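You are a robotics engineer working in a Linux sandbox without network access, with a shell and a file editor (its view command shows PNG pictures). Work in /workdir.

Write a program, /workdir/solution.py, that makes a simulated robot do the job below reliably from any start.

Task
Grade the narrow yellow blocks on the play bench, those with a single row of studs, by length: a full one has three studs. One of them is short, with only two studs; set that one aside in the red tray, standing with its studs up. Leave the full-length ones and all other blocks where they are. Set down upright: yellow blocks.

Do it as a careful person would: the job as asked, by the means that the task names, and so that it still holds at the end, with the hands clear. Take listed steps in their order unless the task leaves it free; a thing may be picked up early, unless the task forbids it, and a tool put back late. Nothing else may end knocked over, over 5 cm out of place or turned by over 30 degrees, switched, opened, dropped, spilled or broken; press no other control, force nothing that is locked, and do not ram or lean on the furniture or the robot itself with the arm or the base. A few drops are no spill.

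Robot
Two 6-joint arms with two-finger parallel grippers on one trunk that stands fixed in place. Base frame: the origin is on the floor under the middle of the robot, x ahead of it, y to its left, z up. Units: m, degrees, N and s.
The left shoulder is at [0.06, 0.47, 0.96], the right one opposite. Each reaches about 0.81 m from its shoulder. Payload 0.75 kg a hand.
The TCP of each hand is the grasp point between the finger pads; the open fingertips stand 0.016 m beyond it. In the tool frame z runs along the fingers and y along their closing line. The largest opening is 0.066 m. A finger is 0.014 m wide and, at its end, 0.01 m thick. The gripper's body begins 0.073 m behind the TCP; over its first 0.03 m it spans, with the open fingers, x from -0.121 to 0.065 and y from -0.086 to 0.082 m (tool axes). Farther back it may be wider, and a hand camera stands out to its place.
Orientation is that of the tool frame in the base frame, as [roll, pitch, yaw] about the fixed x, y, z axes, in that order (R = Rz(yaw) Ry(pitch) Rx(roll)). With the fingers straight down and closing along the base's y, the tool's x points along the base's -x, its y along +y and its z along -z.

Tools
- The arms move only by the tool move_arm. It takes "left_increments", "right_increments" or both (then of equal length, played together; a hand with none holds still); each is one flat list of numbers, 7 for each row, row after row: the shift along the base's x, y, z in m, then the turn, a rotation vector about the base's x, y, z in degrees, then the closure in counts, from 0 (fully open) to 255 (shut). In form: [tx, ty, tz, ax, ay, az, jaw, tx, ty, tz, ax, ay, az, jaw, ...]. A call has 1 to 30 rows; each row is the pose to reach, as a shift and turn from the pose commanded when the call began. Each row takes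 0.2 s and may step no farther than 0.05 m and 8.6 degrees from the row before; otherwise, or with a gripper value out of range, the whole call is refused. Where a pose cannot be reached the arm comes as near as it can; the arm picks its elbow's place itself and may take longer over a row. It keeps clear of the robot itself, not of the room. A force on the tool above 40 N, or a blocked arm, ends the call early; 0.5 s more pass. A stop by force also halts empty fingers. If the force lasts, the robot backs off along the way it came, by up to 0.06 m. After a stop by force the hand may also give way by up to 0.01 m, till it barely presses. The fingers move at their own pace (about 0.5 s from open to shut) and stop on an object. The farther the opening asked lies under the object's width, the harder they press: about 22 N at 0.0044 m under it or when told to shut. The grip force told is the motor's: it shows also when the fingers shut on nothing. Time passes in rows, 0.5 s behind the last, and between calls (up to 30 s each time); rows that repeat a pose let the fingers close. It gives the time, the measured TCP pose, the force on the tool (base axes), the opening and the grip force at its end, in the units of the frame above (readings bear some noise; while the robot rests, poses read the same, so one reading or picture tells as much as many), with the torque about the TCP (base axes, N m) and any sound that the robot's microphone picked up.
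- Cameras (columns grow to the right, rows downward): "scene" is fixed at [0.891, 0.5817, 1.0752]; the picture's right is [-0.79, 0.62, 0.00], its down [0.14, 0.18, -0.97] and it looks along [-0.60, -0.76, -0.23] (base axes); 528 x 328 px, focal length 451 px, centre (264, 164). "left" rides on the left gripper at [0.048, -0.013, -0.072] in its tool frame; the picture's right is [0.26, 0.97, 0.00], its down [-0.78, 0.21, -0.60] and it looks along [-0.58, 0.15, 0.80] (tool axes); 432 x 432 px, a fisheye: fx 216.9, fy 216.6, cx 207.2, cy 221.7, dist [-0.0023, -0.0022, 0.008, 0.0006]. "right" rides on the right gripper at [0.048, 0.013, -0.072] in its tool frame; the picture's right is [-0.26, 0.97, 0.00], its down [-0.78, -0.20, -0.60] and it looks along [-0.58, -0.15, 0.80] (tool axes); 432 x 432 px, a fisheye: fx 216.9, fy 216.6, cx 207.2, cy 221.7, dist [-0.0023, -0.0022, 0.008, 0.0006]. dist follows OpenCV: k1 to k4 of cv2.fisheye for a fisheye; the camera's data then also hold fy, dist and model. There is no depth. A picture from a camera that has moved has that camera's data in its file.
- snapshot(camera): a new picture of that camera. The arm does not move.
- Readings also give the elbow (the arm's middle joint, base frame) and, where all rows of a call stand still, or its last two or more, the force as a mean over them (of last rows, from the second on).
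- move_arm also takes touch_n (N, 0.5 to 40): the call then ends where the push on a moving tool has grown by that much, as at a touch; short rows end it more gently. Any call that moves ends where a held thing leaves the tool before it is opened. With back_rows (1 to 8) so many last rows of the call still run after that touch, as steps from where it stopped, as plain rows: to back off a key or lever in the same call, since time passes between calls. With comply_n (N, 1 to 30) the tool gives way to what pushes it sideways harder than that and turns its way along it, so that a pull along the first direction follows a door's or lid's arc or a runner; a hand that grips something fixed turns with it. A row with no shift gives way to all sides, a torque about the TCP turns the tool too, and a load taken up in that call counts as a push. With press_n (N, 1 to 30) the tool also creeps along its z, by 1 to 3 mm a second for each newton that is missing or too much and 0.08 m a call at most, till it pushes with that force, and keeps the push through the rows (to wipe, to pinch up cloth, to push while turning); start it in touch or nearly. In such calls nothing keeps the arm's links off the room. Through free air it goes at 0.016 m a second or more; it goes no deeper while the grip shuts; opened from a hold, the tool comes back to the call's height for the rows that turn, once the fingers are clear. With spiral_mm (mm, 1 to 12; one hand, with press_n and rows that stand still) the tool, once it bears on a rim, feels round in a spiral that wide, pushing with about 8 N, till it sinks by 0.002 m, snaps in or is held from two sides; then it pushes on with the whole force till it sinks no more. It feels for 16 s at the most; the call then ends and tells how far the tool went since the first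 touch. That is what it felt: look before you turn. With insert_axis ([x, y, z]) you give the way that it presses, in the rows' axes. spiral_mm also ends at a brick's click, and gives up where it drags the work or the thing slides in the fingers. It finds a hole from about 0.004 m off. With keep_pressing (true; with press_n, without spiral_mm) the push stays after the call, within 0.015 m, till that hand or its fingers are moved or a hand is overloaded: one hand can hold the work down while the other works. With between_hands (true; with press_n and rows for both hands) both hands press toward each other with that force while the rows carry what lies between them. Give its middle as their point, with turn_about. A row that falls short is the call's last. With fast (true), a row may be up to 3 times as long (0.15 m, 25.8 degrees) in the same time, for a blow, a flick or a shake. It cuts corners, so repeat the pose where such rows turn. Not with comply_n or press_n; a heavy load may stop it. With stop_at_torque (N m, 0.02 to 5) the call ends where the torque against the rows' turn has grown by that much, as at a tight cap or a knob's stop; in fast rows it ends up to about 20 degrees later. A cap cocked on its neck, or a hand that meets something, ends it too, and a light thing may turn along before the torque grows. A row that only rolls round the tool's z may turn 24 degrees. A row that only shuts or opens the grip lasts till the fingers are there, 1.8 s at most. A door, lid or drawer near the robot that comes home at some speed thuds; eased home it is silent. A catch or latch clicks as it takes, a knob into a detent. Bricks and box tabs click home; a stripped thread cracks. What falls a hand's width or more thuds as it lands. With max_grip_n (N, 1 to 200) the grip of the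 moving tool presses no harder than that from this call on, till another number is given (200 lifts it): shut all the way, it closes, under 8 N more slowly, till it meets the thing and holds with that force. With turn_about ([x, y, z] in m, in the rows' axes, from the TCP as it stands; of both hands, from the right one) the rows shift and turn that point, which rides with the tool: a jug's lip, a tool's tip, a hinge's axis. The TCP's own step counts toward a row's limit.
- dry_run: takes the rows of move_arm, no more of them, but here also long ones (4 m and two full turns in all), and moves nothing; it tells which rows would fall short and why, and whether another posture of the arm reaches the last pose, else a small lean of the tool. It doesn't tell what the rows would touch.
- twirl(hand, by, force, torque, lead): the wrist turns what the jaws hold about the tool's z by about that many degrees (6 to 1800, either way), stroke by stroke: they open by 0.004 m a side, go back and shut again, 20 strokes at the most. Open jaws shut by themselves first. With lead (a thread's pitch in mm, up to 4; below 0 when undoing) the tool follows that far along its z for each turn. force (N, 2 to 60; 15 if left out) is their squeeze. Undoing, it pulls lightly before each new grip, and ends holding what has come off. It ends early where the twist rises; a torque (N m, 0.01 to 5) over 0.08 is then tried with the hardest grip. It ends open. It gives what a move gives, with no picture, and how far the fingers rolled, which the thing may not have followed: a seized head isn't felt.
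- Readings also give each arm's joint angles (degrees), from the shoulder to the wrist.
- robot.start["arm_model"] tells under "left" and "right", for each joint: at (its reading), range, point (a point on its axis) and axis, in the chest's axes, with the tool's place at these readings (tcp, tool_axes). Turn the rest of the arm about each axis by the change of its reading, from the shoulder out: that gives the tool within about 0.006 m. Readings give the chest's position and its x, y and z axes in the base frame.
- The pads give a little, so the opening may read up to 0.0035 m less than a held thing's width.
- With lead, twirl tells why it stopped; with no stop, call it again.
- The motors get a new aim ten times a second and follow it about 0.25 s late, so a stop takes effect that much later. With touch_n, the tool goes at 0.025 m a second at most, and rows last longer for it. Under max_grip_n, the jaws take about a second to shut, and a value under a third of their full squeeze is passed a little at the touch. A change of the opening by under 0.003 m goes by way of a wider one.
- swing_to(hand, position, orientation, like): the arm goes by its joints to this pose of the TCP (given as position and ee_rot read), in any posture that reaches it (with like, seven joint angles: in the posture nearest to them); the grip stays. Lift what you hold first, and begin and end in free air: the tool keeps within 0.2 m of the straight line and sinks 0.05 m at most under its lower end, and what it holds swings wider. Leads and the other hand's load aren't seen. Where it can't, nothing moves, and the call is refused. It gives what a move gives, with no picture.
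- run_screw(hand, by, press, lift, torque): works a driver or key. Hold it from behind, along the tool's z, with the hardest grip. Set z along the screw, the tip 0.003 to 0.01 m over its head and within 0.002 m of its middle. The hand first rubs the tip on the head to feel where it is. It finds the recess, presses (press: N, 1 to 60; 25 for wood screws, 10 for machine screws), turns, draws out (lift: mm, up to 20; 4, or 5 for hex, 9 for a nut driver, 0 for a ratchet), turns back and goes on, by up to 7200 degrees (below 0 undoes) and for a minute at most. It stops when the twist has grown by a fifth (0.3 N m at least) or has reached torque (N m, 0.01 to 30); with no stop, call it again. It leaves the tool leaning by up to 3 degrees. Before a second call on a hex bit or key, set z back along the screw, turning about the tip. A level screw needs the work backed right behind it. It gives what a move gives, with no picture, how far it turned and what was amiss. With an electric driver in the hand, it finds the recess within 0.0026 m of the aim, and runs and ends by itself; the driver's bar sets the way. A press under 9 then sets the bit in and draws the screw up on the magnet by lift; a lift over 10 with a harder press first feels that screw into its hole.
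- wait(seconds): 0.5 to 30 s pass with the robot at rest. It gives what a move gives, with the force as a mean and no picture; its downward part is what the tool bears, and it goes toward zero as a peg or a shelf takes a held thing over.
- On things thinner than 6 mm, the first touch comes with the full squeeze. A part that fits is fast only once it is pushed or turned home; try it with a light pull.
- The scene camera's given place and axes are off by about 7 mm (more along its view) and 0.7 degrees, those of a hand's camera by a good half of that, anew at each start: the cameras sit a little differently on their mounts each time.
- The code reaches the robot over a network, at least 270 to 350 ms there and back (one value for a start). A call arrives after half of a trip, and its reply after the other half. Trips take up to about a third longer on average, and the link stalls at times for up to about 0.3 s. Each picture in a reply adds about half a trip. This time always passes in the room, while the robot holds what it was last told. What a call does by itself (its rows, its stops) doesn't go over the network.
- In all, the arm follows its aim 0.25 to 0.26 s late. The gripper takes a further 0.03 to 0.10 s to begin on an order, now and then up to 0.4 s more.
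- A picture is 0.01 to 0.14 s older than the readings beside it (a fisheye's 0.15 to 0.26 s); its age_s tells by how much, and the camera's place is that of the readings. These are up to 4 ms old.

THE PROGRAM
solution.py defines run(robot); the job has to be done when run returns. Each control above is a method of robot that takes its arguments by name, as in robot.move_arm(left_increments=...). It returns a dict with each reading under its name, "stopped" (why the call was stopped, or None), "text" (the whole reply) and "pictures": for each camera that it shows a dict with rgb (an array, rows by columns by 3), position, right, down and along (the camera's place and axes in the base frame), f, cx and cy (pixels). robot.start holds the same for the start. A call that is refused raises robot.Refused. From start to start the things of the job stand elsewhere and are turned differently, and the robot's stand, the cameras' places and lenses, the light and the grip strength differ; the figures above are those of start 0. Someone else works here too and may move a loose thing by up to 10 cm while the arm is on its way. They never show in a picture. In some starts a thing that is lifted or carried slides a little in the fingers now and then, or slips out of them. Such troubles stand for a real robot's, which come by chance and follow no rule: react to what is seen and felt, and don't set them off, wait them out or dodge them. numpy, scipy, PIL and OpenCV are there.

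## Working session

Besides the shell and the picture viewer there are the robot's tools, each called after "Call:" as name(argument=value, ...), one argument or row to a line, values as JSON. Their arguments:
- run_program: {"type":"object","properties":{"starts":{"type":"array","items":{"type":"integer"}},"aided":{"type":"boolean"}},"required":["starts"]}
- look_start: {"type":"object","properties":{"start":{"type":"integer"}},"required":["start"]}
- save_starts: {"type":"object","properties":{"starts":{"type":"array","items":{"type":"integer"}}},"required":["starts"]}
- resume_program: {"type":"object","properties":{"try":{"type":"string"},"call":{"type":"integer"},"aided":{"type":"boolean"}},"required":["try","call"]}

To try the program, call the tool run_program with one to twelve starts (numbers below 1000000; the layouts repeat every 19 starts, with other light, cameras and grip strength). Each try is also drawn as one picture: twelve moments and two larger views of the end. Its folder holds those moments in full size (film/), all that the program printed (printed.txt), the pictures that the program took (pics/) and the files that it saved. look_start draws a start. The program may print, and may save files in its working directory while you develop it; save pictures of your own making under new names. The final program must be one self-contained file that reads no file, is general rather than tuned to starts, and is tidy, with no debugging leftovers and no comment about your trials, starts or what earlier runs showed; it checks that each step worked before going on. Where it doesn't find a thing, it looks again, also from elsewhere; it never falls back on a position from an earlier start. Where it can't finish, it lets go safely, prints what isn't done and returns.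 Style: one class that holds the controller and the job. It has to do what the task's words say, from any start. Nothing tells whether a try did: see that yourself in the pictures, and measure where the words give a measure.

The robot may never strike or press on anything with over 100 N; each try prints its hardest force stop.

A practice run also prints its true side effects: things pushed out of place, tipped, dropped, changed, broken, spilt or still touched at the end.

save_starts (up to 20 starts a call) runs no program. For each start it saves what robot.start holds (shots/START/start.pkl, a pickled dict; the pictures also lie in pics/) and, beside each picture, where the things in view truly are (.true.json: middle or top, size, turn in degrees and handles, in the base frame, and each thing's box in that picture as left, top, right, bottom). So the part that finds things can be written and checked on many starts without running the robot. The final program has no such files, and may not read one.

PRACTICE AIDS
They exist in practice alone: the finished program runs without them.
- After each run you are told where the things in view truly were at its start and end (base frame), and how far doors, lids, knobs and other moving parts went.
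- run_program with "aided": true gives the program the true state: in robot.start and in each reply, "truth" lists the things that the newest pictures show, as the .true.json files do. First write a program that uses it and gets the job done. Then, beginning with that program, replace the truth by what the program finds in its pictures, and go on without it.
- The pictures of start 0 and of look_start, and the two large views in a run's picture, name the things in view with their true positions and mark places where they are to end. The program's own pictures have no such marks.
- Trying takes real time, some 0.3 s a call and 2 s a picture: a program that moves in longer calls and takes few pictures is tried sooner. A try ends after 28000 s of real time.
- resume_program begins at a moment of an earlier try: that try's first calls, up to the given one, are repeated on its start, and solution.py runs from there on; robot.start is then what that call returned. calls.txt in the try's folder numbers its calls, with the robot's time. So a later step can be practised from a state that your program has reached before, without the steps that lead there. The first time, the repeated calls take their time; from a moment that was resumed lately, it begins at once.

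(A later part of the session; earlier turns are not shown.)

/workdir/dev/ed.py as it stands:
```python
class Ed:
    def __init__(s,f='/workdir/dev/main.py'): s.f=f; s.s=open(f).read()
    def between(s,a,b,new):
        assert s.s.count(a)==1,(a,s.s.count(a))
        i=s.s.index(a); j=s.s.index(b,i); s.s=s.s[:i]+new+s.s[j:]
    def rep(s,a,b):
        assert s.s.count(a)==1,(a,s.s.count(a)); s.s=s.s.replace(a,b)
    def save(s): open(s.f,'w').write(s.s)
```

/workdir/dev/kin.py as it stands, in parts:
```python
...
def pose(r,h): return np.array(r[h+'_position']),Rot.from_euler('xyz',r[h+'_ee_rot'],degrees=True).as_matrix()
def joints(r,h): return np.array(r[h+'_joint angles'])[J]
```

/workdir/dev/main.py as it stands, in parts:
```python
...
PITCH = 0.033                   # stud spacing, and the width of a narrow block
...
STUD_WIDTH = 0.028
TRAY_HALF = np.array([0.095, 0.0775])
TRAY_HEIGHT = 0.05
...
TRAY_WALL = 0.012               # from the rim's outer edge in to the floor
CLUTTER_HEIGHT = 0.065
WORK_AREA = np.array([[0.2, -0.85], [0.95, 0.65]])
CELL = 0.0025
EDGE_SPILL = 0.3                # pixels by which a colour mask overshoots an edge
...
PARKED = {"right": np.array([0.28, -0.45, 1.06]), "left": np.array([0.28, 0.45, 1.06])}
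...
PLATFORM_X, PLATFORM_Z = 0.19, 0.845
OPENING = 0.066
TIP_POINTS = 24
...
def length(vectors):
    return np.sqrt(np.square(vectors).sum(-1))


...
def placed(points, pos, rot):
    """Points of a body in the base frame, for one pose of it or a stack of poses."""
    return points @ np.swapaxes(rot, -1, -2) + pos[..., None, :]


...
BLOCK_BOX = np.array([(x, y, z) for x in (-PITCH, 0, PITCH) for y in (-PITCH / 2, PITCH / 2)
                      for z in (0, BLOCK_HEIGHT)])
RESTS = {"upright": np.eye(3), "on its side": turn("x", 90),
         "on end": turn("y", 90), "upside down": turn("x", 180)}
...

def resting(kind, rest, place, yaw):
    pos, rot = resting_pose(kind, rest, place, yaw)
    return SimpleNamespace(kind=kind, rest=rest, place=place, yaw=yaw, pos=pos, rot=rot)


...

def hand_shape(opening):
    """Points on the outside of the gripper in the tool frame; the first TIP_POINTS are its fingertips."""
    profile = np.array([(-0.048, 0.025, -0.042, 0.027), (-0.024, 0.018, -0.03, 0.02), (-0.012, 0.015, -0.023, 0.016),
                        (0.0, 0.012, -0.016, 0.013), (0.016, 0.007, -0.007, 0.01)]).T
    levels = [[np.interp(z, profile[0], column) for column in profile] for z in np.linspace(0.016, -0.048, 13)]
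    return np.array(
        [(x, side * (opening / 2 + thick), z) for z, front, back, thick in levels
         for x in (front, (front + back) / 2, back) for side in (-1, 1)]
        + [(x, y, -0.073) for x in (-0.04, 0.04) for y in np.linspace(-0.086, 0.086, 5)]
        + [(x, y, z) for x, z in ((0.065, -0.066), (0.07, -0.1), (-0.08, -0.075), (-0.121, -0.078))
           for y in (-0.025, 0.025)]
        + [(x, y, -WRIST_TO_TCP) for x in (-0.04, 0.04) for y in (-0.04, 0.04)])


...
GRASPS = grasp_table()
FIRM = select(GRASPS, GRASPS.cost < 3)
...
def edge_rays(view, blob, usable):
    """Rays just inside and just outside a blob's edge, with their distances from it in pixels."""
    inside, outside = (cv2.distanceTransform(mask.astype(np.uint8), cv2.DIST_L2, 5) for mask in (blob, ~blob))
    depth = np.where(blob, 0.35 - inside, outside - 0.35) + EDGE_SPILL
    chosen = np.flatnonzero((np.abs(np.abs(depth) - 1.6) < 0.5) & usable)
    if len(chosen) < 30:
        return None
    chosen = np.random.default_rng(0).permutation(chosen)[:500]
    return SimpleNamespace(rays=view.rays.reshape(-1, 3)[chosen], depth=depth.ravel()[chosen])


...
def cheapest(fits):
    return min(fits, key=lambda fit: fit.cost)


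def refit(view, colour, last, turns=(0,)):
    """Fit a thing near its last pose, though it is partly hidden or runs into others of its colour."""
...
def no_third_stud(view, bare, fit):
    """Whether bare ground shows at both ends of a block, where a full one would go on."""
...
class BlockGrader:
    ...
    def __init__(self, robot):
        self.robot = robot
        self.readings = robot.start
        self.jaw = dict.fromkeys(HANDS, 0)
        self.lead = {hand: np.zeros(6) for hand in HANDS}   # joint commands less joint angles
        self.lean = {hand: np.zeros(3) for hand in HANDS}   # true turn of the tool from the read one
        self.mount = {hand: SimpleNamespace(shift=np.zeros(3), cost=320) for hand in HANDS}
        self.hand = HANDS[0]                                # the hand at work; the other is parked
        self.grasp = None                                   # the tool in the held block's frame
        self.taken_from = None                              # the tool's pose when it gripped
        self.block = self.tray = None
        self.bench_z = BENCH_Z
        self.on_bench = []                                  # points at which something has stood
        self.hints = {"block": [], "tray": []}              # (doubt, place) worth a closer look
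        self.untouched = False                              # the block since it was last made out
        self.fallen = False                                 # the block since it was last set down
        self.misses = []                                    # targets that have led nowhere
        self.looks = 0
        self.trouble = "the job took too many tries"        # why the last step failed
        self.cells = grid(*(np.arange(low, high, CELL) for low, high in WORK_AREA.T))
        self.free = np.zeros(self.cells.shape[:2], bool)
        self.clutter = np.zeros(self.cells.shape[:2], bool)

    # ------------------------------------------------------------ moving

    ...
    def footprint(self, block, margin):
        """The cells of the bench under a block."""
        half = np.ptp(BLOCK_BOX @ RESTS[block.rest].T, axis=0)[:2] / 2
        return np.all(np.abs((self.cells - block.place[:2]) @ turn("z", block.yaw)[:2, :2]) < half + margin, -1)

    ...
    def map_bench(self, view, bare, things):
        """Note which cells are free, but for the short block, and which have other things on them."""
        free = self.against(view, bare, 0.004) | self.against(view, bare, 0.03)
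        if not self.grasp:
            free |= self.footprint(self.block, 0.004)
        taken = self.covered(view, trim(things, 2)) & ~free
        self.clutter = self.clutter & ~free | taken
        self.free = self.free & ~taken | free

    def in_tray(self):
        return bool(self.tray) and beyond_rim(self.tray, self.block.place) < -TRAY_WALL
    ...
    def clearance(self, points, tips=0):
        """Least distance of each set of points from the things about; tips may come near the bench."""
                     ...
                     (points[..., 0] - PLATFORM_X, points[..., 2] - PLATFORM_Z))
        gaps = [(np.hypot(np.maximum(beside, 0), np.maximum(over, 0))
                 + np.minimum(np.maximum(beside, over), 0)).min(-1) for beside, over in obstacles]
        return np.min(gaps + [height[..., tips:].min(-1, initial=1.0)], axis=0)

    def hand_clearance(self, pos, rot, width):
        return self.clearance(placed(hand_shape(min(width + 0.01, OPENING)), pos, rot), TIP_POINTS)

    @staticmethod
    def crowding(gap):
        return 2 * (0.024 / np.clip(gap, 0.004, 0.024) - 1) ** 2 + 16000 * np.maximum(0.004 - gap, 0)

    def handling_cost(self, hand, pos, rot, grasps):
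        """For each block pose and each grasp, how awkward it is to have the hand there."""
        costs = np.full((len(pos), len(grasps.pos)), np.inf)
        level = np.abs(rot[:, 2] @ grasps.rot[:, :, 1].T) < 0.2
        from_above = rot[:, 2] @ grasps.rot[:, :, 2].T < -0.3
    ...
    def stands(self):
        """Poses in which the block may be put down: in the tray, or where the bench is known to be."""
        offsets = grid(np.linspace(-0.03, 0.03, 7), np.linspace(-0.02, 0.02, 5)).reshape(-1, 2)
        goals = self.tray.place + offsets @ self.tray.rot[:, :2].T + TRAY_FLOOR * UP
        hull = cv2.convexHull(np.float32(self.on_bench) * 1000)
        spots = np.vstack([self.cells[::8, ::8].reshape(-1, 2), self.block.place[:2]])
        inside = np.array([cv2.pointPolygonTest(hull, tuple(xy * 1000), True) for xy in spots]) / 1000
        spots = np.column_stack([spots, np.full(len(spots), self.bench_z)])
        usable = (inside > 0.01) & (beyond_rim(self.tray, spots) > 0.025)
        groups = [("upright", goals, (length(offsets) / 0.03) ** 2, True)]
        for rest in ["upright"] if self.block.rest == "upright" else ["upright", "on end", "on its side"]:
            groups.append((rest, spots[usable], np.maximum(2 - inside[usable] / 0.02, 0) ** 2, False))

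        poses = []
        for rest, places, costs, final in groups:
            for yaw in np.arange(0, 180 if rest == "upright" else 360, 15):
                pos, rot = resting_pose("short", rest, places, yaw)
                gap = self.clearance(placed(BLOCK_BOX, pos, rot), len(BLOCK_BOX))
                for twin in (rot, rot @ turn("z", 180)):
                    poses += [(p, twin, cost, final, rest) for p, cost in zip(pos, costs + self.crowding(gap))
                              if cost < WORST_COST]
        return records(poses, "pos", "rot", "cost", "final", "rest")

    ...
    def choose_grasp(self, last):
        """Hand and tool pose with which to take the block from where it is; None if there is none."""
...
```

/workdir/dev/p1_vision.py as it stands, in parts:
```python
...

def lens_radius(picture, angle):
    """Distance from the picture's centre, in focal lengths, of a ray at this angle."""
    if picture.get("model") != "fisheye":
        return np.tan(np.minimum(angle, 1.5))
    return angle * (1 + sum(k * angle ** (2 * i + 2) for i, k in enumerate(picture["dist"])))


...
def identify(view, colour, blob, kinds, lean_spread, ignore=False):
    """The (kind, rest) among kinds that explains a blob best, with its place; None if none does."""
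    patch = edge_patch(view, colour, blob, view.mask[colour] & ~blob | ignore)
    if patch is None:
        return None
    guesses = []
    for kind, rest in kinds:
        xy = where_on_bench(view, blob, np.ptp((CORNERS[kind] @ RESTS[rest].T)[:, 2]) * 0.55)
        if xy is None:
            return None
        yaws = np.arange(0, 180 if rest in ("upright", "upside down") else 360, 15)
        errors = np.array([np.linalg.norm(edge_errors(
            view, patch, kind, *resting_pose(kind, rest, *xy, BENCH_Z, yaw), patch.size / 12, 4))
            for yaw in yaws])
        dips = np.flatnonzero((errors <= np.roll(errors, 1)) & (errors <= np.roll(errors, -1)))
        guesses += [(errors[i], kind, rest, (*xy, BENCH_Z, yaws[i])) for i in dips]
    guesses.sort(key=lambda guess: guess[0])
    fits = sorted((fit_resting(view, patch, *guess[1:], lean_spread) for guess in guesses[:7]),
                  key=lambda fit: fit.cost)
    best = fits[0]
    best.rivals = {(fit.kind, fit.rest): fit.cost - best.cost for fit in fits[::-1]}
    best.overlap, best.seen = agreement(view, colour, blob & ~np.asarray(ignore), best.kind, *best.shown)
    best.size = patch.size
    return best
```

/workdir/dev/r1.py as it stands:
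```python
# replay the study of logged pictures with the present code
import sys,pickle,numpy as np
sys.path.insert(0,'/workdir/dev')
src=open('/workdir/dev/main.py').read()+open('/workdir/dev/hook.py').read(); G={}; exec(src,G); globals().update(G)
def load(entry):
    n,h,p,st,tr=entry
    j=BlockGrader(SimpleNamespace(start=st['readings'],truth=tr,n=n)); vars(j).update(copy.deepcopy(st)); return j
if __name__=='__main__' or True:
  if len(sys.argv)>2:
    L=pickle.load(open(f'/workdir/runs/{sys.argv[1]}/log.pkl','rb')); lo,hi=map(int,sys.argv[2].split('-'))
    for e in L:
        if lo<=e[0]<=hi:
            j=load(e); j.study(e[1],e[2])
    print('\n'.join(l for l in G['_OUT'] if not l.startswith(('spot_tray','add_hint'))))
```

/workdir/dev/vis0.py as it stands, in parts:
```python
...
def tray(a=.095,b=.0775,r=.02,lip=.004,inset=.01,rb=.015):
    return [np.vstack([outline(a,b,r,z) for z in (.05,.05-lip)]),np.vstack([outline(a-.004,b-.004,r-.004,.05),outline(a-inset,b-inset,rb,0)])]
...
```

```bash
cd /workdir; export OMP_NUM_THREADS=1; cat > dev/p1.py <<'E'
import sys; a=sys.argv[1:]; sys.argv=sys.argv[:1]
import resource; resource.setrlimit(resource.RLIMIT_AS,(2800<<20,2800<<20))
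exec(open('/workdir/dev/r1.py').read())
import cProfile,pstats
L=pickle.load(open(f'/workdir/runs/{a[0]}/log.pkl','rb'))
e=[e for e in L if e[3]['block'] is not None and e[3]['block'].rest==a[1]][0]
j=load(e); del L
st=j.stands(); print(len(st.pos),len(FIRM.pos),len(GRASPS.pos))
pr=cProfile.Profile(); pr.enable()
try: t=j.choose_grasp(None)
except MemoryError: print('MEMORY')
pr.disable(); pstats.Stats(pr).sort_stats('cumtime').print_stats(16)
print(G['_OUT'][-1:], 'maxrss MB',resource.getrusage(0).ru_maxrss>>10)
E
python dev/p1.py 014_start10 "upside down" | cut -c1-150; grep -v '^study\|add_hint\|   #\|spot_tray' runs/014_start0/trace.txt | cut -c1-190 | sed -n '/STAGED/,$p'
```

```text
7018 192 478
         20945 function calls (20775 primitive calls) in 34.948 seconds

   Ordered by: cumulative time
   List reduced from 199 to 16 due to restriction <16>

   ncalls  tottime  percall  cumtime  percall filename:lineno(function)
        1    0.000    0.000   34.948   34.948 <string>:1162(g)
        1    0.003    0.003   34.944   34.944 <string>:904(choose_grasp)
        6    0.714    0.119   34.496    5.749 <string>:839(handling_cost)
        1    0.105    0.105   33.630   33.630 <string>:881(plan)
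       10    0.019    0.002   32.463    3.246 <string>:832(hand_clearance)
       82   11.423    0.139   27.043    0.330 <string>:818(clearance)
       83    7.990    0.096   14.254    0.172 <string>:177(beyond_rim)
       83    5.637    0.068    5.637    0.068 <string>:103(placed)
      885    4.949    0.006    4.949    0.006 {method 'reduce' of 'numpy.ufunc' objects}
      143    1.878    0.013    4.166    0.029 <string>:78(length)
      164    0.000    0.000    2.308    0.014 {method 'max' of 'numpy.ndarray' objects}
      155    0.001    0.000    2.307    0.015 {method 'sum' of 'numpy.ndarray' objects}
        9    0.051    0.006    0.699    0.078 <string>:527(joints)
        9    0.243    0.027    0.648    0.072 <string>:219(arm_joints)


['choose_grasp hand=right needs=block cost=18.0[0 0 27] [366 96 795] tilt -30 roll 0 yaw -107 gap 10 (34.9s)'] maxrss MB 1748
STAGED droptray block [0.591, 0.179, 0.793] yaw 156.0 tilt 180
travel FAILED to [280 -450 1060] 
spot_block none 
spot_block upside down [591 182 763] yaw 153 c19 o0.97 f0.99 b1.00 s64 lean[3.6 2.5] ERR[0 3] -3 tilt 180 (1.7s)
search == True (4.2s)
choose_grasp none (13.8s)
spot_block upside down [590 179 764] yaw 153 c26 o0.96 f0.99 b1.00 s64 lean[1.7 2.8] ERR[-1 -0] -3 tilt 180 (1.6s)
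search == True (2.4s)
choose_grasp none (16.4s)
spot_block upside down [592 185 763] yaw 152 c22 o0.97 f0.99 b1.00 s61 lean[4.7 0.9] ERR[1 6] -4 tilt 180 (1.7s)
search == True (3.0s)
choose_grasp none (16.5s)
spot_block upside down [585 183 764] yaw 153 c33 o0.95 f0.99 b1.00 s60 lean[1.0 3.6] ERR[-6 4] -3 tilt 180 
search == True (2.4s)
choose_grasp none (13.8s)
spot_block upside down [592 188 763] yaw 152 c19 o0.97 f0.99 b1.00 s60 lean[4.1 -0.1] ERR[1 9] -4 tilt 180 (1.8s)
search == True (2.9s)
choose_grasp none (15.3s)
spot_block upside down [586 184 764] yaw 153 c31 o0.96 f0.99 b1.00 s61 lean[-0.1 3.1] ERR[-5 5] -3 tilt 180 
search == True (2.1s)
choose_grasp none (13.7s)
spot_block upside down [591 188 763] yaw 152 c22 o0.97 f0.99 b1.00 s62 lean[3.0 0.3] ERR[0 9] -4 tilt 180 
search == True (2.0s)
choose_grasp none (12.6s)
spot_block upside down [588 181 764] yaw 153 c33 o0.95 f0.99 b1.00 s61 lean[1.6 3.3] ERR[-3 2] -3 tilt 180 
search == True (2.0s)
choose_grasp none (12.6s)
spot_block upside down [587 181 764] yaw 153 c28 o0.96 f0.99 b1.00 s61 lean[1.3 3.8] ERR[-4 2] -3 tilt 180 
search == True (2.1s)
choose_grasp none (13.7s)
spot_block upside down [591 187 763] yaw 153 c19 o0.97 f0.99 b1.00 s59 lean[4.1 0.3] ERR[0 8] -3 tilt 180 
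search == True (1.9s)
choose_grasp none (12.7s)
spot_block upside down [587 181 764] yaw 153 c24 o0.96 f0.99 b1.00 s62 lean[-0.5 2.1] ERR[-4 2] -3 tilt 180 (1.9s)
search == True (2.8s)
choose_grasp none (16.9s)
spot_block upside down [587 180 764] yaw 153 c21 o0.96 f0.99 b1.00 s63 lean[-0.6 1.3] ERR[-4 1] -3 tilt 180 (1.6s)
search == True (2.6s)
choose_grasp none (17.6s)
spot_block upside down [589 185 763] yaw 153 c21 o0.97 f0.99 b1.00 s61 lean[2.6 -0.4] ERR[-2 6] -3 tilt 180 
search == True (2.3s)
choose_grasp none (16.2s)
spot_block upside down [592 191 763] yaw 153 c20 o0.96 f0.99 b1.00 s59 lean[3.7 -1.4] ERR[1 12] -3 tilt 180 (1.9s)
search == True (3.1s)
choose_grasp none (16.0s)
```

```bash
cd /workdir; grep -v '^study\|add_hint\|   #\|spot_tray' runs/014_start10/trace.txt | cut -c1-190 | sed -n '/STAGED/,$p'
```

```text
STAGED dropbench block [0.463, -0.207, 0.789] yaw -89.0 tilt 180
moved_block used 
spot_block upright [458 -214 780] yaw 93 c70 o0.87 f0.99 b0.84 s59 lean[-0.4 1.6] ERR[-5 -7] 2 tilt 180 (7.3s)
search == True (8.1s)
choose_grasp hand=right needs=block cost=2.1[0 0 27] [458 -214 807] tilt -22 roll -0 yaw 93 gap 21 (6.2s)
unmoved_block used 
spot_block upright [462 -210 785] yaw 91 c112 o0.72 f0.99 b0.82 s64 lean[0.1 1.9] ERR[-1 -3] 0 tilt 180 (6.9s)
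choose_grasp hand=right needs=block cost=4.7[0 0 27] [462 -210 812] tilt -22 roll -0 yaw 91 gap 25 (6.3s)
unmoved_block used 
spot_block upright [463 -214 781] yaw 92 c115 o0.79 f0.98 b0.83 s82 lean[-2.2 3.2] ERR[-0 -7] 1 tilt 180 (3.5s)
choose_grasp hand=right needs=block cost=2.3[0 0 27] [463 -214 808] tilt -22 roll -0 yaw 92 gap 24 (6.0s)
reach_round == True 
grip == True 
choose_stand hand=right rest=upright needs=tray cost=2.3 [371 91 797] tilt -23 roll 0 yaw -105 gap 14 (4.5s)
choose_stand hand=right rest=upright needs=tray cost=2.0 [374 87 797] tilt -22 roll 0 yaw -105 gap 13 (5.2s)
choose_stand hand=right rest=upright needs=tray cost=6.0 [376 87 793] tilt -22 roll 0 yaw -105 gap 9 (4.5s)
lower == True 
spot_block upside down [366 96 764] yaw 73 c18 o0.96 f0.99 b1.00 s58 lean[2.0 2.8] ERR[-5 2] 3 tilt 180 (1.8s)
search == True (2.7s)
choose_grasp hand=right needs=block cost=18.4[0 0 27] [366 96 795] tilt -30 roll 0 yaw -107 gap 10 (18.1s)
spot_block upside down [373 84 761] yaw 72 c14 o0.97 f1.00 b1.00 s74 lean[-1.3 0.6] ERR[2 -10] 2 tilt 180 
choose_grasp hand=right needs=block cost=22.6[0 0 27] [373 84 792] tilt -30 roll 0 yaw -108 gap 8 (16.8s)
spot_block upside down [371 85 758] yaw 72 c14 o0.98 f1.00 b1.00 s90 lean[-1.2 2.8] ERR[0 -9] 2 tilt 180 
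choose_grasp hand=right needs=block cost=19.0[0 0 27] [371 85 789] tilt -30 roll 0 yaw -108 gap 10 (16.4s)
reach_round == True 
grip == True 
choose_stand hand=right rest=on end needs=None cost=14.6 [402 -151 787] tilt 60 roll -0 yaw 150 gap 10 (15.3s)
choose_stand hand=right rest=on end needs=None cost=18.3 [382 -111 787] tilt 58 roll -1 yaw 163 gap 12 (19.0s)
choose_stand hand=right rest=on end needs=None cost=15.6 [382 -111 787] tilt 58 roll -1 yaw 163 gap 12 (19.2s)
choose_stand hand=right rest=on end needs=None cost=18.1 [382 -111 787] tilt 58 roll -1 yaw 163 gap 12 (15.7s)
lower == True 
spot_block on end [383 -113 761] yaw 162 c10 o0.98 f1.00 b1.00 s64 lean[0.1 -1.4] ERR[4 -7] 2 tilt 90 
search == True (1.5s)
choose_grasp hand=right needs=block cost=6.9[0 0 27] [385 -113 794] tilt 0 roll 0 yaw -18 gap 38 (17.8s)
spot_block on end [383 -117 759] yaw 163 c22 o0.97 f0.99 b1.00 s66 lean[-1.9 0.3] ERR[4 -11] 3 tilt 90 
choose_grasp hand=right needs=block cost=6.9[0 0 27] [385 -118 792] tilt 0 roll 0 yaw -17 gap 38 (17.8s)
spot_block on end [383 -113 759] yaw 162 c19 o0.98 f1.00 b1.00 s92 lean[1.7 -0.2] ERR[4 -7] 2 tilt 90 (1.5s)
choose_grasp hand=right needs=block cost=7.3[0 0 27] [385 -114 792] tilt 0 roll 0 yaw -18 gap 38 (17.7s)
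reach_round == True 
grip == True 
choose_stand hand=right rest=on end needs=None cost=6.7 [442 -151 792] tilt 0 roll 0 yaw -15 gap 38 (15.9s)
choose_stand hand=right rest=on end needs=None cost=6.7 [442 -151 792] tilt 0 roll 0 yaw -15 gap 38 (16.8s)
choose_stand hand=right rest=on end needs=None cost=6.7 [442 -151 792] tilt 0 roll 0 yaw -15 gap 38 (15.6s)
lower == True 
spot_block on end [438 -151 762] yaw 165 c12 o0.97 f1.00 b1.00 s62 lean[-0.1 -0.8] ERR[2 -7] 2 tilt 90 (2.3s)
search == True (3.4s)
choose_grasp hand=right needs=block cost=3.9[0 0 27] [440 -151 795] tilt 52 roll 0 yaw -15 gap 22 (25.6s)
unmoved_block used 
spot_block on end [448 -152 763] yaw 162 c76 o0.69 f1.00 b0.77 s61 lean[1.1 1.5] ERR[12 -8] -1 tilt 90 (1.8s)
choose_grasp hand=right needs=block cost=4.3[0 0 27] [450 -153 796] tilt 52 roll 0 yaw -18 gap 22 (21.3s)
unmoved_block used 
spot_block on end [445 -152 765] yaw 163 c65 o0.86 f1.00 b0.68 s126 lean[1.4 1.1] ERR[9 -8] -0 tilt 90 (8.5s)
choose_grasp hand=right needs=block cost=5.0[0 0 27] [447 -152 798] tilt 52 roll 0 yaw -17 gap 22 (21.8s)
reach_round == True 
grip == True 
choose_stand hand=right rest=upright needs=tray cost=3.3 [376 91 791] tilt -37 roll 0 yaw -105 gap 12 (18.4s)
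choose_stand hand=right rest=upright needs=tray cost=2.2 [374 96 793] tilt -37 roll 0 yaw -105 gap 13 (23.3s)
choose_stand hand=right rest=upright needs=tray cost=4.1 [380 96 789] tilt -37 roll 0 yaw -105 gap 11 (18.1s)
lower == True 
spot_block upright [374 103 764] yaw 76 c23 o0.96 f0.99 b1.00 s57 lean[0.7 2.6] ERR[-5 -2] 3 tilt 0 (1.7s)
search == True (3.0s)
```

```bash
cd /workdir; grep -v '^study\|add_hint\|spot_tray' runs/014_start0/trace.txt | cut -c1-420 | grep -B8 -A8 STAGED
```

```text
   #33 mv r rows 7 t=122.5 [596 128 975] cmd [1 5 -51] F [1.3 -7.2 -2.4] w 0.0322  right hand out of reach, approached as far as the arm can: row 1 (row 1: joint 2 at its end (1 is at the shoulder); short by 0.009 m and 1.0 degrees)
   #34 mv r rows 4 t=124.3 [596 128 977] cmd [0 0 0] F [0.4 1.6 -1.1] w 0.0659  heard: thud
   #35 mv r rows 4 t=125.9 [596 128 977] cmd [0 0 0] F [1.0 2.7 -2.5] w 0.0659  
   #36 mv r rows 29 t=132.0 [302 -402 1077] cmd [-316 -579 83] F [0.7 1.7 -8.6] w 0.0659  right hand out of reach, approached as far as the arm can: row 26 (row 26: joint 6 at its end (1 is at the shoulder); short by 0.02 m and 6.0 degrees)
   #37 mv r rows 5 t=133.1 [302 -406 1076] cmd [-25 -48 -21] F [4.1 0.6 -4.3] w 0.0659  right hand out of reach, approached as far as the arm can: row 1 (row 1: joint 6 at its end (1 is at the shoulder); short by 0.01 m and 4.0 degrees)
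   #38 mv r rows 4 t=134.1 [301 -410 1076] cmd [-22 -44 -16] F [2.8 1.3 -4.3] w 0.0659  right hand out of reach, approached as far as the arm can: row 1 (row 1: joint 6 at its end (1 is at the shoulder); short by 0.014 m and 5.0 degrees)
travel FAILED to [280 -450 1060] 
spot_block none 
STAGED droptray block [0.591, 0.179, 0.793] yaw 156.0 tilt 180
   #40 mv r rows 4 t=136.9 [301 -414 1075] cmd [-20 -40 -16] F [6.7 1.1 -0.8] w 0.0659  right hand out of reach, approached as far as the arm can: row 1 (row 1: joint 6 at its end (1 is at the shoulder); short by 0.011 m and 5.0 degrees)
   #41 mv r rows 4 t=138.0 [300 -417 1075] cmd [-21 -37 -16] F [9.9 1.6 3.0] w 0.0659  right hand out of reach, approached as far as the arm can: row 1 (row 1: joint 6 at its end (1 is at the shoulder); short by 0.011 m and 5.0 degrees)
   #42 mv r rows 4 t=139.0 [299 -420 1075] cmd [-19 -34 -15] F [11.1 1.5 5.7] w 0.0659  right hand out of reach, approached as far as the arm can: row 1 (row 1: joint 6 at its end (1 is at the shoulder); short by 0.01 m and 4.0 degrees)
travel FAILED to [280 -450 1060] 
spot_block none 
   #44 mv l rows 16 t=145.1 [574 179 897] cmd [301 -273 -164] F [-25.4 14.3 -3.9] w 0.0659  
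spot_block upside down [591 182 763] yaw 153 c19 o0.97 f0.99 b1.00 s64 lean[3.6 2.5] ERR[0 3] -3 tilt 180 (1.7s)
search == True (4.2s)
```

```bash
cd /workdir; export OMP_NUM_THREADS=1; cat > dev/p2.py <<'E'
import sys; a=sys.argv[1:]; sys.argv=sys.argv[:1]
exec(open('/workdir/dev/r1.py').read())
np.set_printoptions(suppress=True,precision=1,linewidth=170)
import glob
for run in a:
  for f in sorted(glob.glob(f'/workdir/runs/{run}/log.pkl')):
    L=pickle.load(open(f,'rb'))
    for e in L:
        j=load(e); h=e[1]; r=j.readings
        k=[k for k in r if 'joint' in k and k.startswith(h)][0]
        real=np.array(r[k]); mine=j.joints(h,*j.pose(h))
        if len(a)==1 and '*' not in run or np.abs(np.abs(real[[1,3,4,5,6]])-np.abs(mine[1:])).max()>12: print(f[14:28],e[0],h,real,mine)
E
python dev/p2.py 014_start0 | head -12; python dev/p2.py '008*' '009*' '01[1-4]*' | head -30; python - <<'E'
import pickle
s=pickle.load(open('/workdir/shots/0/start.pkl','rb')); 
for j in s['arm_model']['right']['joints'] if isinstance(s['arm_model']['right'],dict) and 'joints' in s['arm_model']['right'] else [s['arm_model']['right']]: print(j)
E
```

```text
014_start0/log 0 right [50.7 10.1  0.  75.6 -0.1 95.1 50.5] [50.7 21.2 64.5 -0.1 95.  50.6]
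014_start0/log 0 left [50.7 10.7  0.  76.8  0.1 93.2 50.6] [-50.7  21.9  65.6  -0.1  93.2 -50.6]
014_start0/log 3 right [31.  47.3  0.  46.   0.8 87.6 -0.2] [31.  58.4 34.9  0.8 87.5 -0.2]
014_start0/log 5 right [ 21.4  27.8   0.   89.7  23.   49.3 -59.4] [ 21.4  39.   78.5  23.   49.2 -59.4]
014_start0/log 7 right [25.4 34.6  0.  67.5 -1.9 77.7  0.3] [25.4 45.8 56.3 -1.8 77.6  0.3]
014_start0/log 9 right [ 32.8  53.9   0.   40.  -15.1  97.8 143.6] [ 32.9  65.1  28.9 -15.2  97.8 143.6]
014_start0/log 12 right [ 29.6  52.4   0.   50.3 -14.   94.5 143.7] [ 29.6  63.6  39.1 -14.1  94.5 143.7]
014_start0/log 39 left [  4.5 -27.1   0.  114.9   0.6  92.    4.6] [ -4.6 -15.9 103.7  -0.6  92.   -4.7]
014_start0/log 43 left [  4.5 -27.1   0.  114.9   0.6  92.    4.6] [ -4.6 -16.  103.7  -0.6  91.9  -4.7]
014_start0/log 45 left [29.4 48.4  0.  45.3  0.2 78.6  0. ] [-29.5  59.7  34.1  -0.2  78.6  -0. ]
014_start0/log 47 left [29.  48.   0.  45.8 -1.8 78.3  0.1] [-29.   59.2  34.8   1.8  78.1  -0.2]
014_start0/log 49 left [29.5 47.   0.  45.9 -2.4 78.7  0.8] [-29.5  58.1  34.8   2.4  78.5  -0.9]
{'at': [50.7, 10.07, 0.0, 75.58, -0.07, 95.12, 50.52], 'range': [[-175.0, 175.0], [-104.0, 70.0], [0.0, 0.0], [2.0, 178.0], [-175.0, 175.0], [-105.0, 126.0], [-175.0, 175.0]], 'point': [[0.06, -0.47, -0.0481], [0.06, -0.47, 0.0], [0.06, -0.47, 0.0], [0.1304, -0.384, 0.285], [0.2567, -0.2297, 0.3001], [0.3198, -0.1526, 0.3077], [0.319, -0.1537, 0.203]], 'axis': [[0.0, 0.0, 1.0], [-0.7739, 0.6334, 0.0], [0.0, 0.0, 0.0], [-0.7739, 0.6334, 0.0], [0.6315, 0.7716, 0.0759], [-0.7738, 0.6334, -0.0012], [-0.0076, -0.0111, -0.9999]], 'slides': [False, False, False, False, False, False, False], 'tcp': [0.3184, -0.1548, 0.108], 'tool_axes': [[-1.0, -0.0022, 0.0068], [-0.0023, 0.9999, -0.0111], [-0.0068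, -0.0111, -0.9999]]}
```

```bash
cd /workdir; export OMP_NUM_THREADS=1; grep -n "beyond_rim\|clearance(" dev/main.py; python dev/t3.py > dev/t3_before.txt; cat dev/t3_before.txt | cut -c1-200
```

```text
177:def beyond_rim(tray, points):
673:        foot, at_rim = beyond_rim(self.tray, self.block.place + np.outer([0, TRAY_HEIGHT / sight[2]], sight))
782:        return bool(self.tray) and beyond_rim(self.tray, self.block.place) < -TRAY_WALL
818:    def clearance(self, points, tips=0):
824:        wall = np.abs(beyond_rim(self.tray, points) + TRAY_WALL / 2) - TRAY_WALL / 2
832:    def hand_clearance(self, pos, rot, width):
833:        return self.clearance(placed(hand_shape(min(width + 0.01, OPENING)), pos, rot), TIP_POINTS)
854:            gap = self.hand_clearance(tcp[fair], tool[fair], width)
866:        usable = (inside > 0.01) & (beyond_rim(self.tray, spots) > 0.025)
875:                gap = self.clearance(placed(BLOCK_BOX, pos, rot), len(BLOCK_BOX))
938:        gaps = np.minimum(self.clearance(placed(BLOCK_BOX, block.pos + way, block.rot), len(BLOCK_BOX)),
939:                          self.hand_clearance(target.pos + way, target.rot, target.grasp.width))
952:        return min(width + 0.01 + max(self.hand_clearance(pos, rot, width) - 0.003, 0), OPENING)
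0 7.1 15.3s r[ 0  0 27] tilt+38 roll 0 gap23 -> upright [0.5  0.01] tilt+38 roll 0 gap23 | l[ 0  0 27] tilt+24 roll 2 gap19 -> TRAY [0.57 0.14] tilt+23 roll 0 gap19
1 1.2 14.0s l[ 0  0 27] tilt+23 roll 0 gap27 -> TRAY [0.34 0.14] tilt+23 roll 0 gap18
2 1.5 10.5s r[ 0  0 27] tilt+23 roll 0 gap27 -> TRAY [0.43 0.06] tilt+23 roll 0 gap16
3 3.6 16.8s r[ 0  0 27] tilt -7 roll 0 gap30 -> upright [ 0.42 -0.01] tilt -7 roll 0 gap30 | l[ 0  0 27] tilt +7 roll 0 gap31 -> TRAY [0.48 0.2 ] tilt +7 roll 0 gap23
4 2.6 9.1s l[ 0  0 27] tilt+25 roll 4 gap24 -> TRAY [0.38 0.14] tilt+23 roll 0 gap18
5 3.6 20.0s r[ 0  0 27] tilt+15 roll 0 gap29 -> upright [ 0.44 -0.01] tilt+15 roll 0 gap26 | l[ 0  0 27] tilt+15 roll 0 gap26 -> TRAY [0.43 0.18] tilt+15 roll 0 gap21
6 3.2 27.8s r[ 0  0 27] tilt +0 roll 0 gap32 -> upright [ 0.38 -0.03] tilt +0 roll 0 gap23 | l[ 0  0 27] tilt +8 roll 1 gap22 -> TRAY [0.39 0.15] tilt +7 roll 0 gap21
7 3.2 24.2s r[ 0  0 27] tilt -7 roll 0 gap30 -> upright [ 0.42 -0.01] tilt -7 roll 0 gap30 | l[ 0  0 27] tilt +7 roll 0 gap31 -> TRAY [0.46 0.2 ] tilt +7 roll 0 gap35
8 0.7 11.0s r[ 0  0 27] tilt+15 roll 0 gap17 -> TRAY [0.4 0. ] tilt+15 roll 0 gap28
9 0.1 13.6s r[ 0  0 27] tilt +7 roll 0 gap31 -> TRAY [0.32 0.06] tilt +7 roll 0 gap25
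10 1.4 7.7s r[ 0  0 27] tilt+23 roll 0 gap27 -> TRAY [0.37 0.1 ] tilt+23 roll 0 gap17
11 16.5 4.6s r[-18   0  37] tilt+30 roll 0 gap 8 -> TRAY [0.43 0.09] tilt+31 roll 0 gap13
12 0.3 12.3s l[ 0  0 27] tilt -8 roll 1 gap29 -> TRAY [0.42 0.2 ] tilt -7 roll 0 gap22
13 1.0 10.8s l[ 0  0 27] tilt+23 roll 0 gap27 -> TRAY [0.43 0.14] tilt+23 roll 0 gap18
14 3.4 25.3s r[ 0  0 27] tilt -7 roll 0 gap30 -> upright [ 0.42 -0.01] tilt -7 roll 0 gap30 | l[ 0  0 27] tilt +8 roll 0 gap25 -> TRAY [0.43 0.13] tilt +7 roll 0 gap23
15 0.2 8.4s r[ 0  0 27] tilt +0 roll 0 gap23 -> TRAY [0.37 0.02] tilt +0 roll 0 gap35
16 3.5 21.7s r[ 0  0 27] tilt +0 roll 0 gap32 -> upright [ 0.42 -0.03] tilt +0 roll 0 gap32 | l[ 0  0 27] tilt+15 roll 0 gap24 -> TRAY [0.39 0.15] tilt+15 roll 0 gap23
17 3.6 23.0s r[ 0  0 27] tilt +7 roll 0 gap31 -> upright [ 0.44 -0.01] tilt +7 roll 0 gap31 | l[ 0  0 27] tilt+15 roll 0 gap24 -> TRAY [0.4  0.16] tilt+15 roll 0 gap24
18 0.2 9.8s r[ 0  0 27] tilt +0 roll 0 gap32 -> TRAY [ 0.39 -0.  ] tilt +0 roll 0 gap22
```

```bash
cd /workdir; export OMP_NUM_THREADS=1; cat > dev/e7.py <<'E'
import sys; sys.path.insert(0,'/workdir/dev')
from ed import Ed
e=Ed()
e.between('def beyond_rim(tray, points):','def hand_shape(','''def past_corner(a, b):
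    """Signed distance from the corner region in which both a and b are below 0."""
    return np.sqrt(np.maximum(a, 0) ** 2 + np.maximum(b, 0) ** 2) + np.minimum(np.maximum(a, b), 0)


def beyond_rim(tray, x, y):
    """How far points lie outside the tray's rim, seen from above; below 0 within it."""
    x, y, radius = x - tray.pos[0], y - tray.pos[1], 0.019
    return past_corner(*(np.abs(x * axis[0] + y * axis[1]) - (half - radius)
                         for axis, half in zip(tray.rot.T, TRAY_HALF))) - radius


''')
e.rep('''        foot, at_rim = beyond_rim(self.tray, self.block.place + np.outer([0, TRAY_HEIGHT / sight[2]], sight))
''','''        foot, at_rim = (beyond_rim(self.tray, *(self.block.place + height / sight[2] * sight)[:2])
                        for height in (0, TRAY_HEIGHT))
''')
e.rep('beyond_rim(self.tray, self.block.place) < -TRAY_WALL','beyond_rim(self.tray, *self.block.place[:2]) < -TRAY_WALL')
e.rep('(beyond_rim(self.tray, spots) > 0.025)','(beyond_rim(self.tray, *spots.T[:2]) > 0.025)')
e.between('    def clearance(self, points, tips=0):','    @staticmethod','''    def clearance(self, shape, pos, rot, tips):
        """Least distance of a shape from the things about, for each pose; its first tips points may near the bench."""
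        poses, rot = pos.reshape(-1, 3), np.broadcast_to(rot, pos.shape + (3,)).reshape(-1, 3, 3)
        gaps = np.empty(len(poses))
        for first in range(0, len(poses), 150):
            part = slice(first, first + 150)
            x, y, z = np.swapaxes(rot[part], 0, 1) @ shape.T + poses[part].T[..., None]
            cell = tuple(np.clip((along - low) / CELL + 0.5, 0, count - 1).astype(int)
                         for along, low, count in zip((x, y), WORK_AREA[0], self.spacing.shape))
            height = z - self.bench_z
            wall = np.abs(beyond_rim(self.tray, x, y) + TRAY_WALL / 2) - TRAY_WALL / 2
            gaps[part] = np.min([gap.min(-1, initial=1.0) for gap in (
                past_corner(self.spacing[cell], height - CLUTTER_HEIGHT), past_corner(wall, height - TRAY_HEIGHT),
                past_corner(x - PLATFORM_X, z - PLATFORM_Z), height[:, tips:])], axis=0)
        return gaps.reshape(pos.shape[:-1])

    def block_clearance(self, pos, rot):
        return self.clearance(BLOCK_BOX, pos, rot, len(BLOCK_BOX))

    def hand_clearance(self, pos, rot, width):
        return self.clearance(hand_shape(min(width + 0.01, OPENING)), pos, rot, TIP_POINTS)

''')
e.rep('gap = self.clearance(placed(BLOCK_BOX, pos, rot), len(BLOCK_BOX))','gap = self.block_clearance(pos, rot)')
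e.rep('self.clearance(placed(BLOCK_BOX, block.pos + way, block.rot), len(BLOCK_BOX)),','self.block_clearance(block.pos + way, block.rot),')
e.rep('''        self.free = self.free & ~taken | free
''','''        self.free = self.free & ~taken | free
        self.spacing = np.minimum(signed_distance(self.clutter) * CELL, 1.0)
''')
e.rep('''        self.clutter = np.zeros(self.cells.shape[:2], bool)
''','''        self.clutter = np.zeros(self.cells.shape[:2], bool)
        self.spacing = np.ones(self.cells.shape[:2])        # distance from the clutter
''')
e.rep('''def lens_radius(''','''def signed_distance(mask):
    """For each pixel the distance to the nearest one across the mask's edge; below 0 on the mask."""
    outside, inside = (cv2.distanceTransform(side.astype(np.uint8), cv2.DIST_L2, 5) for side in (~mask, mask))
    return outside - inside


def lens_radius(''')
e.rep('''    inside, outside = (cv2.distanceTransform(mask.astype(np.uint8), cv2.DIST_L2, 5) for mask in (blob, ~blob))
    depth = np.where(blob, 0.35 - inside, outside - 0.35) + EDGE_SPILL
''','''    depth = signed_distance(blob) + np.where(blob, 0.35, -0.35) + EDGE_SPILL
''')
e.rep('''        for rest in ["upright"] if self.block.rest == "upright" else ["upright", "on end", "on its side"]:
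''','''        for rest in ["upright"] if self.block.rest == "upright" else RESTS:
''')
e.rep('''            for yaw in np.arange(0, 180 if rest == "upright" else 360, 15):
''','''            for yaw in headings(rest):
''')
e.rep('''        yaws = np.arange(0, 180 if rest in ("upright", "upside down") else 360, 15)
''','''        yaws = headings(rest)
''')
e.rep('''def resting(kind''','''def headings(rest):
    """Yaws that cover all the ways in which a thing with this rest can be turned."""
    return np.arange(0, 180 if rest in ("upright", "upside down") else 360, 15)


def resting(kind''')
e.save()
E
python dev/e7.py; sed -i 's/j=BlockGrader(SimpleNamespace(start=st\[.readings.\],truth=tr,n=n)); vars(j).update(copy.deepcopy(st)); return j/j=BlockGrader(SimpleNamespace(start=st["readings"],truth=tr,n=n)); vars(j).update(copy.deepcopy(st)); j.spacing=np.minimum(signed_distance(j.clutter)*CELL,1.0); return j/' dev/r1.py;  python dev/t3.py | cut -c1-200; python dev/p1.py 014_start10 "upside down" | cut -c1-150; python dev/p1.py 014_start0 "upside down" | tail -1
```

```text
0 7.1 6.3s r[ 0  0 27] tilt+38 roll 0 gap23 -> upright [0.5  0.01] tilt+38 roll 0 gap23 | l[ 0  0 27] tilt+24 roll 2 gap19 -> TRAY [0.57 0.14] tilt+23 roll 0 gap19
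1 1.2 3.7s l[ 0  0 27] tilt+23 roll 0 gap27 -> TRAY [0.34 0.14] tilt+23 roll 0 gap18
2 1.5 4.4s r[ 0  0 27] tilt+23 roll 0 gap27 -> TRAY [0.43 0.06] tilt+23 roll 0 gap16
3 3.6 7.3s r[ 0  0 27] tilt -7 roll 0 gap30 -> upright [ 0.42 -0.01] tilt -7 roll 0 gap30 | l[ 0  0 27] tilt +7 roll 0 gap31 -> TRAY [0.48 0.2 ] tilt +7 roll 0 gap23
4 2.6 3.5s l[ 0  0 27] tilt+25 roll 4 gap24 -> TRAY [0.38 0.14] tilt+23 roll 0 gap18
5 3.6 7.2s r[ 0  0 27] tilt+15 roll 0 gap29 -> upright [ 0.44 -0.01] tilt+15 roll 0 gap26 | l[ 0  0 27] tilt+15 roll 0 gap26 -> TRAY [0.43 0.18] tilt+15 roll 0 gap21
6 3.2 9.4s r[ 0  0 27] tilt +0 roll 0 gap32 -> upright [ 0.38 -0.03] tilt +0 roll 0 gap23 | l[ 0  0 27] tilt +8 roll 1 gap22 -> TRAY [0.39 0.15] tilt +7 roll 0 gap21
7 3.2 8.2s r[ 0  0 27] tilt -7 roll 0 gap30 -> upright [ 0.42 -0.01] tilt -7 roll 0 gap30 | l[ 0  0 27] tilt +7 roll 0 gap31 -> TRAY [0.46 0.2 ] tilt +7 roll 0 gap35
8 0.7 2.6s r[ 0  0 27] tilt+15 roll 0 gap17 -> TRAY [0.4 0. ] tilt+15 roll 0 gap28
9 0.1 3.6s r[ 0  0 27] tilt +7 roll 0 gap31 -> TRAY [0.32 0.06] tilt +7 roll 0 gap25
10 1.4 2.5s r[ 0  0 27] tilt+23 roll 0 gap27 -> TRAY [0.37 0.1 ] tilt+23 roll 0 gap17
11 16.5 1.5s r[-18   0  37] tilt+30 roll 0 gap 8 -> TRAY [0.43 0.09] tilt+31 roll 0 gap13
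12 0.3 2.3s l[ 0  0 27] tilt -8 roll 1 gap29 -> TRAY [0.42 0.2 ] tilt -7 roll 0 gap22
13 1.0 2.3s l[ 0  0 27] tilt+23 roll 0 gap27 -> TRAY [0.43 0.14] tilt+23 roll 0 gap18
14 3.4 5.2s r[ 0  0 27] tilt -7 roll 0 gap30 -> upright [ 0.42 -0.01] tilt -7 roll 0 gap30 | l[ 0  0 27] tilt +8 roll 0 gap25 -> TRAY [0.43 0.13] tilt +7 roll 0 gap23
15 0.2 1.9s r[ 0  0 27] tilt +0 roll 0 gap23 -> TRAY [0.37 0.02] tilt +0 roll 0 gap35
16 3.5 5.5s r[ 0  0 27] tilt +0 roll 0 gap32 -> upright [ 0.42 -0.03] tilt +0 roll 0 gap32 | l[ 0  0 27] tilt+15 roll 0 gap24 -> TRAY [0.39 0.15] tilt+15 roll 0 gap23
17 3.6 6.4s r[ 0  0 27] tilt +7 roll 0 gap31 -> upright [ 0.44 -0.01] tilt +7 roll 0 gap31 | l[ 0  0 27] tilt+15 roll 0 gap24 -> TRAY [0.4  0.16] tilt+15 roll 0 gap24
18 0.2 3.1s r[ 0  0 27] tilt +0 roll 0 gap32 -> TRAY [ 0.39 -0.  ] tilt +0 roll 0 gap22
8252 192 478
         179918 function calls (179724 primitive calls) in 10.592 seconds

   Ordered by: cumulative time
   List reduced from 204 to 16 due to restriction <16>

   ncalls  tottime  percall  cumtime  percall filename:lineno(function)
        1    0.000    0.000   10.592   10.592 <string>:1186(g)
        1    0.003    0.003   10.590   10.590 <string>:928(choose_grasp)
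        6    0.840    0.140   10.270    1.712 <string>:863(handling_cost)
        1    0.120    0.120    9.829    9.829 <string>:905(plan)
       94    2.231    0.024    7.353    0.078 <string>:837(clearance)
       10    0.000    0.000    7.313    0.731 <string>:856(hand_clearance)
    13501    2.817    0.000    2.817    0.000 <string>:182(past_corner)
     3376    0.260    0.000    1.477    0.000 <string>:187(beyond_rim)
        9    0.087    0.010    1.080    0.120 <string>:544(joints)
        9    0.439    0.049    0.993    0.110 <string>:230(arm_joints)
       10    0.164    0.016    0.899    0.090 <string>:547(reachable)
    10125    0.424    0.000    0.802    0.000 <string>:844(<genexpr>)
    17220    0.789    0.000    0.789    0.000 {method 'reduce' of 'numpy.ufunc' objects}
       10    0.258    0.026    0.734    0.073 <string>:248(within_reach)
    10128    0.562    0.000    0.562    0.000 <string>:190(<genexpr>)
    13680    0.030    0.000    0.475    0.000 {method 'min' of 'numpy.ndarray' objects}


['choose_grasp hand=left needs=block cost=13.2[0 0 27] [366 96 795] tilt -15 roll -0 yaw 73 gap 18 (10.6s)'] maxrss MB 249
['choose_grasp hand=left needs=block cost=92.8[0 0 27] [591 182 794] tilt 15 roll 0 yaw -27 gap 2 (8.0s)'] maxrss MB 270
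```

```bash
cd /workdir; export OMP_NUM_THREADS=1; cat > dev/e8.py <<'E'
import sys; sys.path.insert(0,'/workdir/dev')
from ed import Ed
e=Ed()
e.between('''            guess = resting("short", "upright", np.append(self.cells[cells].mean(0)''','''        return None

    def spot_block''','''            place = np.append(self.cells[cells].mean(0), self.bench_z)
            fits = [refit(view, "yellow", resting("short", rest, place, 0), headings(rest))
                    for rest in (RESTS if self.fallen else ["upright"])]
            fit = cheapest(filter(None, fits))
            if (fit and fit.filled > 0.94 and fit.backed > 0.5 and fit.size > 38
                    and self.free[self.footprint(fit, 0)].mean() > 0.7 and no_third_stud(view, ground, fit)):
                return fit
''')
e.rep('return min(fits, key=lambda fit: fit.cost)','return min(fits, key=lambda fit: fit.cost, default=None)')
e.rep('''    table += [((0, 0, 0.059), rot, PITCH + STUD_WIDTH, 28)''','''    table += [((0, 0, 0.01), rot, PITCH, 8) for rot in RESTS["upside down"] @ from_above]
    table += [((0, 0, 0.059), rot, PITCH + STUD_WIDTH, 28)''')
e.rep('''        parked = length(self.pose(hand)[0] - PARKED[hand]) < 0.04
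''','''        parked = length(self.pose(hand)[0] - PARKED[hand]) < 0.06
''')
e.save()
E
python dev/e8.py; grep -n "^study" runs/014_start10/trace.txt | head -12 | cut -c1-60; python dev/r1.py 014_start10 20-34 | cut -c1-160;  python dev/p1.py 014_start0 "upside down" | tail -1
```

```text
5:study #0 right lean [0.6 -0.2] bench 0.760 mount [-3 -1 7]
9:study #0 left lean [1.2 -0.1] bench 0.760 mount [1 0 1] 62
13:study #3 right lean [0.9 -0.4] bench 0.762 mount [-3 -1 7
18:study #5 right lean [1.2 -0.3] bench 0.759 mount [-3 -1 7
22:study #7 right lean [1.6 -0.3] bench 0.761 mount [-4 -2 8
27:study #9 right lean [1.6 -0.3] bench 0.761 mount [-4 -2 8
32:study #12 right lean [1.6 -0.3] bench 0.761 mount [-4 -2 
56:study #27 right lean [1.6 -0.3] bench 0.775 mount [-4 -1 
64:study #29 right lean [1.6 -0.3] bench 0.780 mount [-4 -1 
72:study #31 right lean [2.6 -1.5] bench 0.785 mount [-4 -1 
79:study #34 right lean [2.6 -1.5] bench 0.781 mount [-4 -1 
99:study #49 right lean [2.6 -1.5] bench 0.781 mount [-4 -1 
spot_block none (14.2s)
study #27 right lean [1.6 -0.3] bench 0.761 mount [-4 -1 7] 66 (15.7s)
moved_block used (3.9s)
spot_block upside down [462 -212 764] yaw 93 c42 o0.89 f1.00 b0.87 s60 lean[0.3 -0.4] ERR[-1 -5] 2 tilt 180 (13.4s)
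study #29 right lean [1.6 -0.3] bench 0.764 mount [-4 -1 7] 66 (14.5s)
unmoved_block used 
spot_block upright [462 -210 785] yaw 91 c112 o0.72 f0.99 b0.82 s64 lean[0.1 1.9] ERR[-1 -3] 0 tilt 180 (6.2s)
study #31 right lean [2.6 -1.5] bench 0.785 mount [-4 -1 7] 66 (7.1s)
unmoved_block used 
spot_block upright [463 -214 781] yaw 92 c115 o0.79 f0.98 b0.83 s82 lean[-2.2 3.2] ERR[-0 -7] 1 tilt 180 (4.7s)
study #34 right lean [2.6 -1.5] bench 0.781 mount [-4 -1 7] 66 (5.6s)
['choose_grasp hand=left needs=block cost=92.8[0 0 27] [591 182 794] tilt 15 roll 0 yaw -27 gap 2 (8.7s)'] maxrss MB 271
```

```bash
cd /workdir; cp dev/main.py dev/main_v5.py; (cat dev/main.py dev/hook.py dev/stage_hook.py; echo "SEED=0; KINDS=['dropbench','droptray']; GAPS=[.005,.009,.013]; RESTART=True") > solution.py
```

```text
(no output)
```

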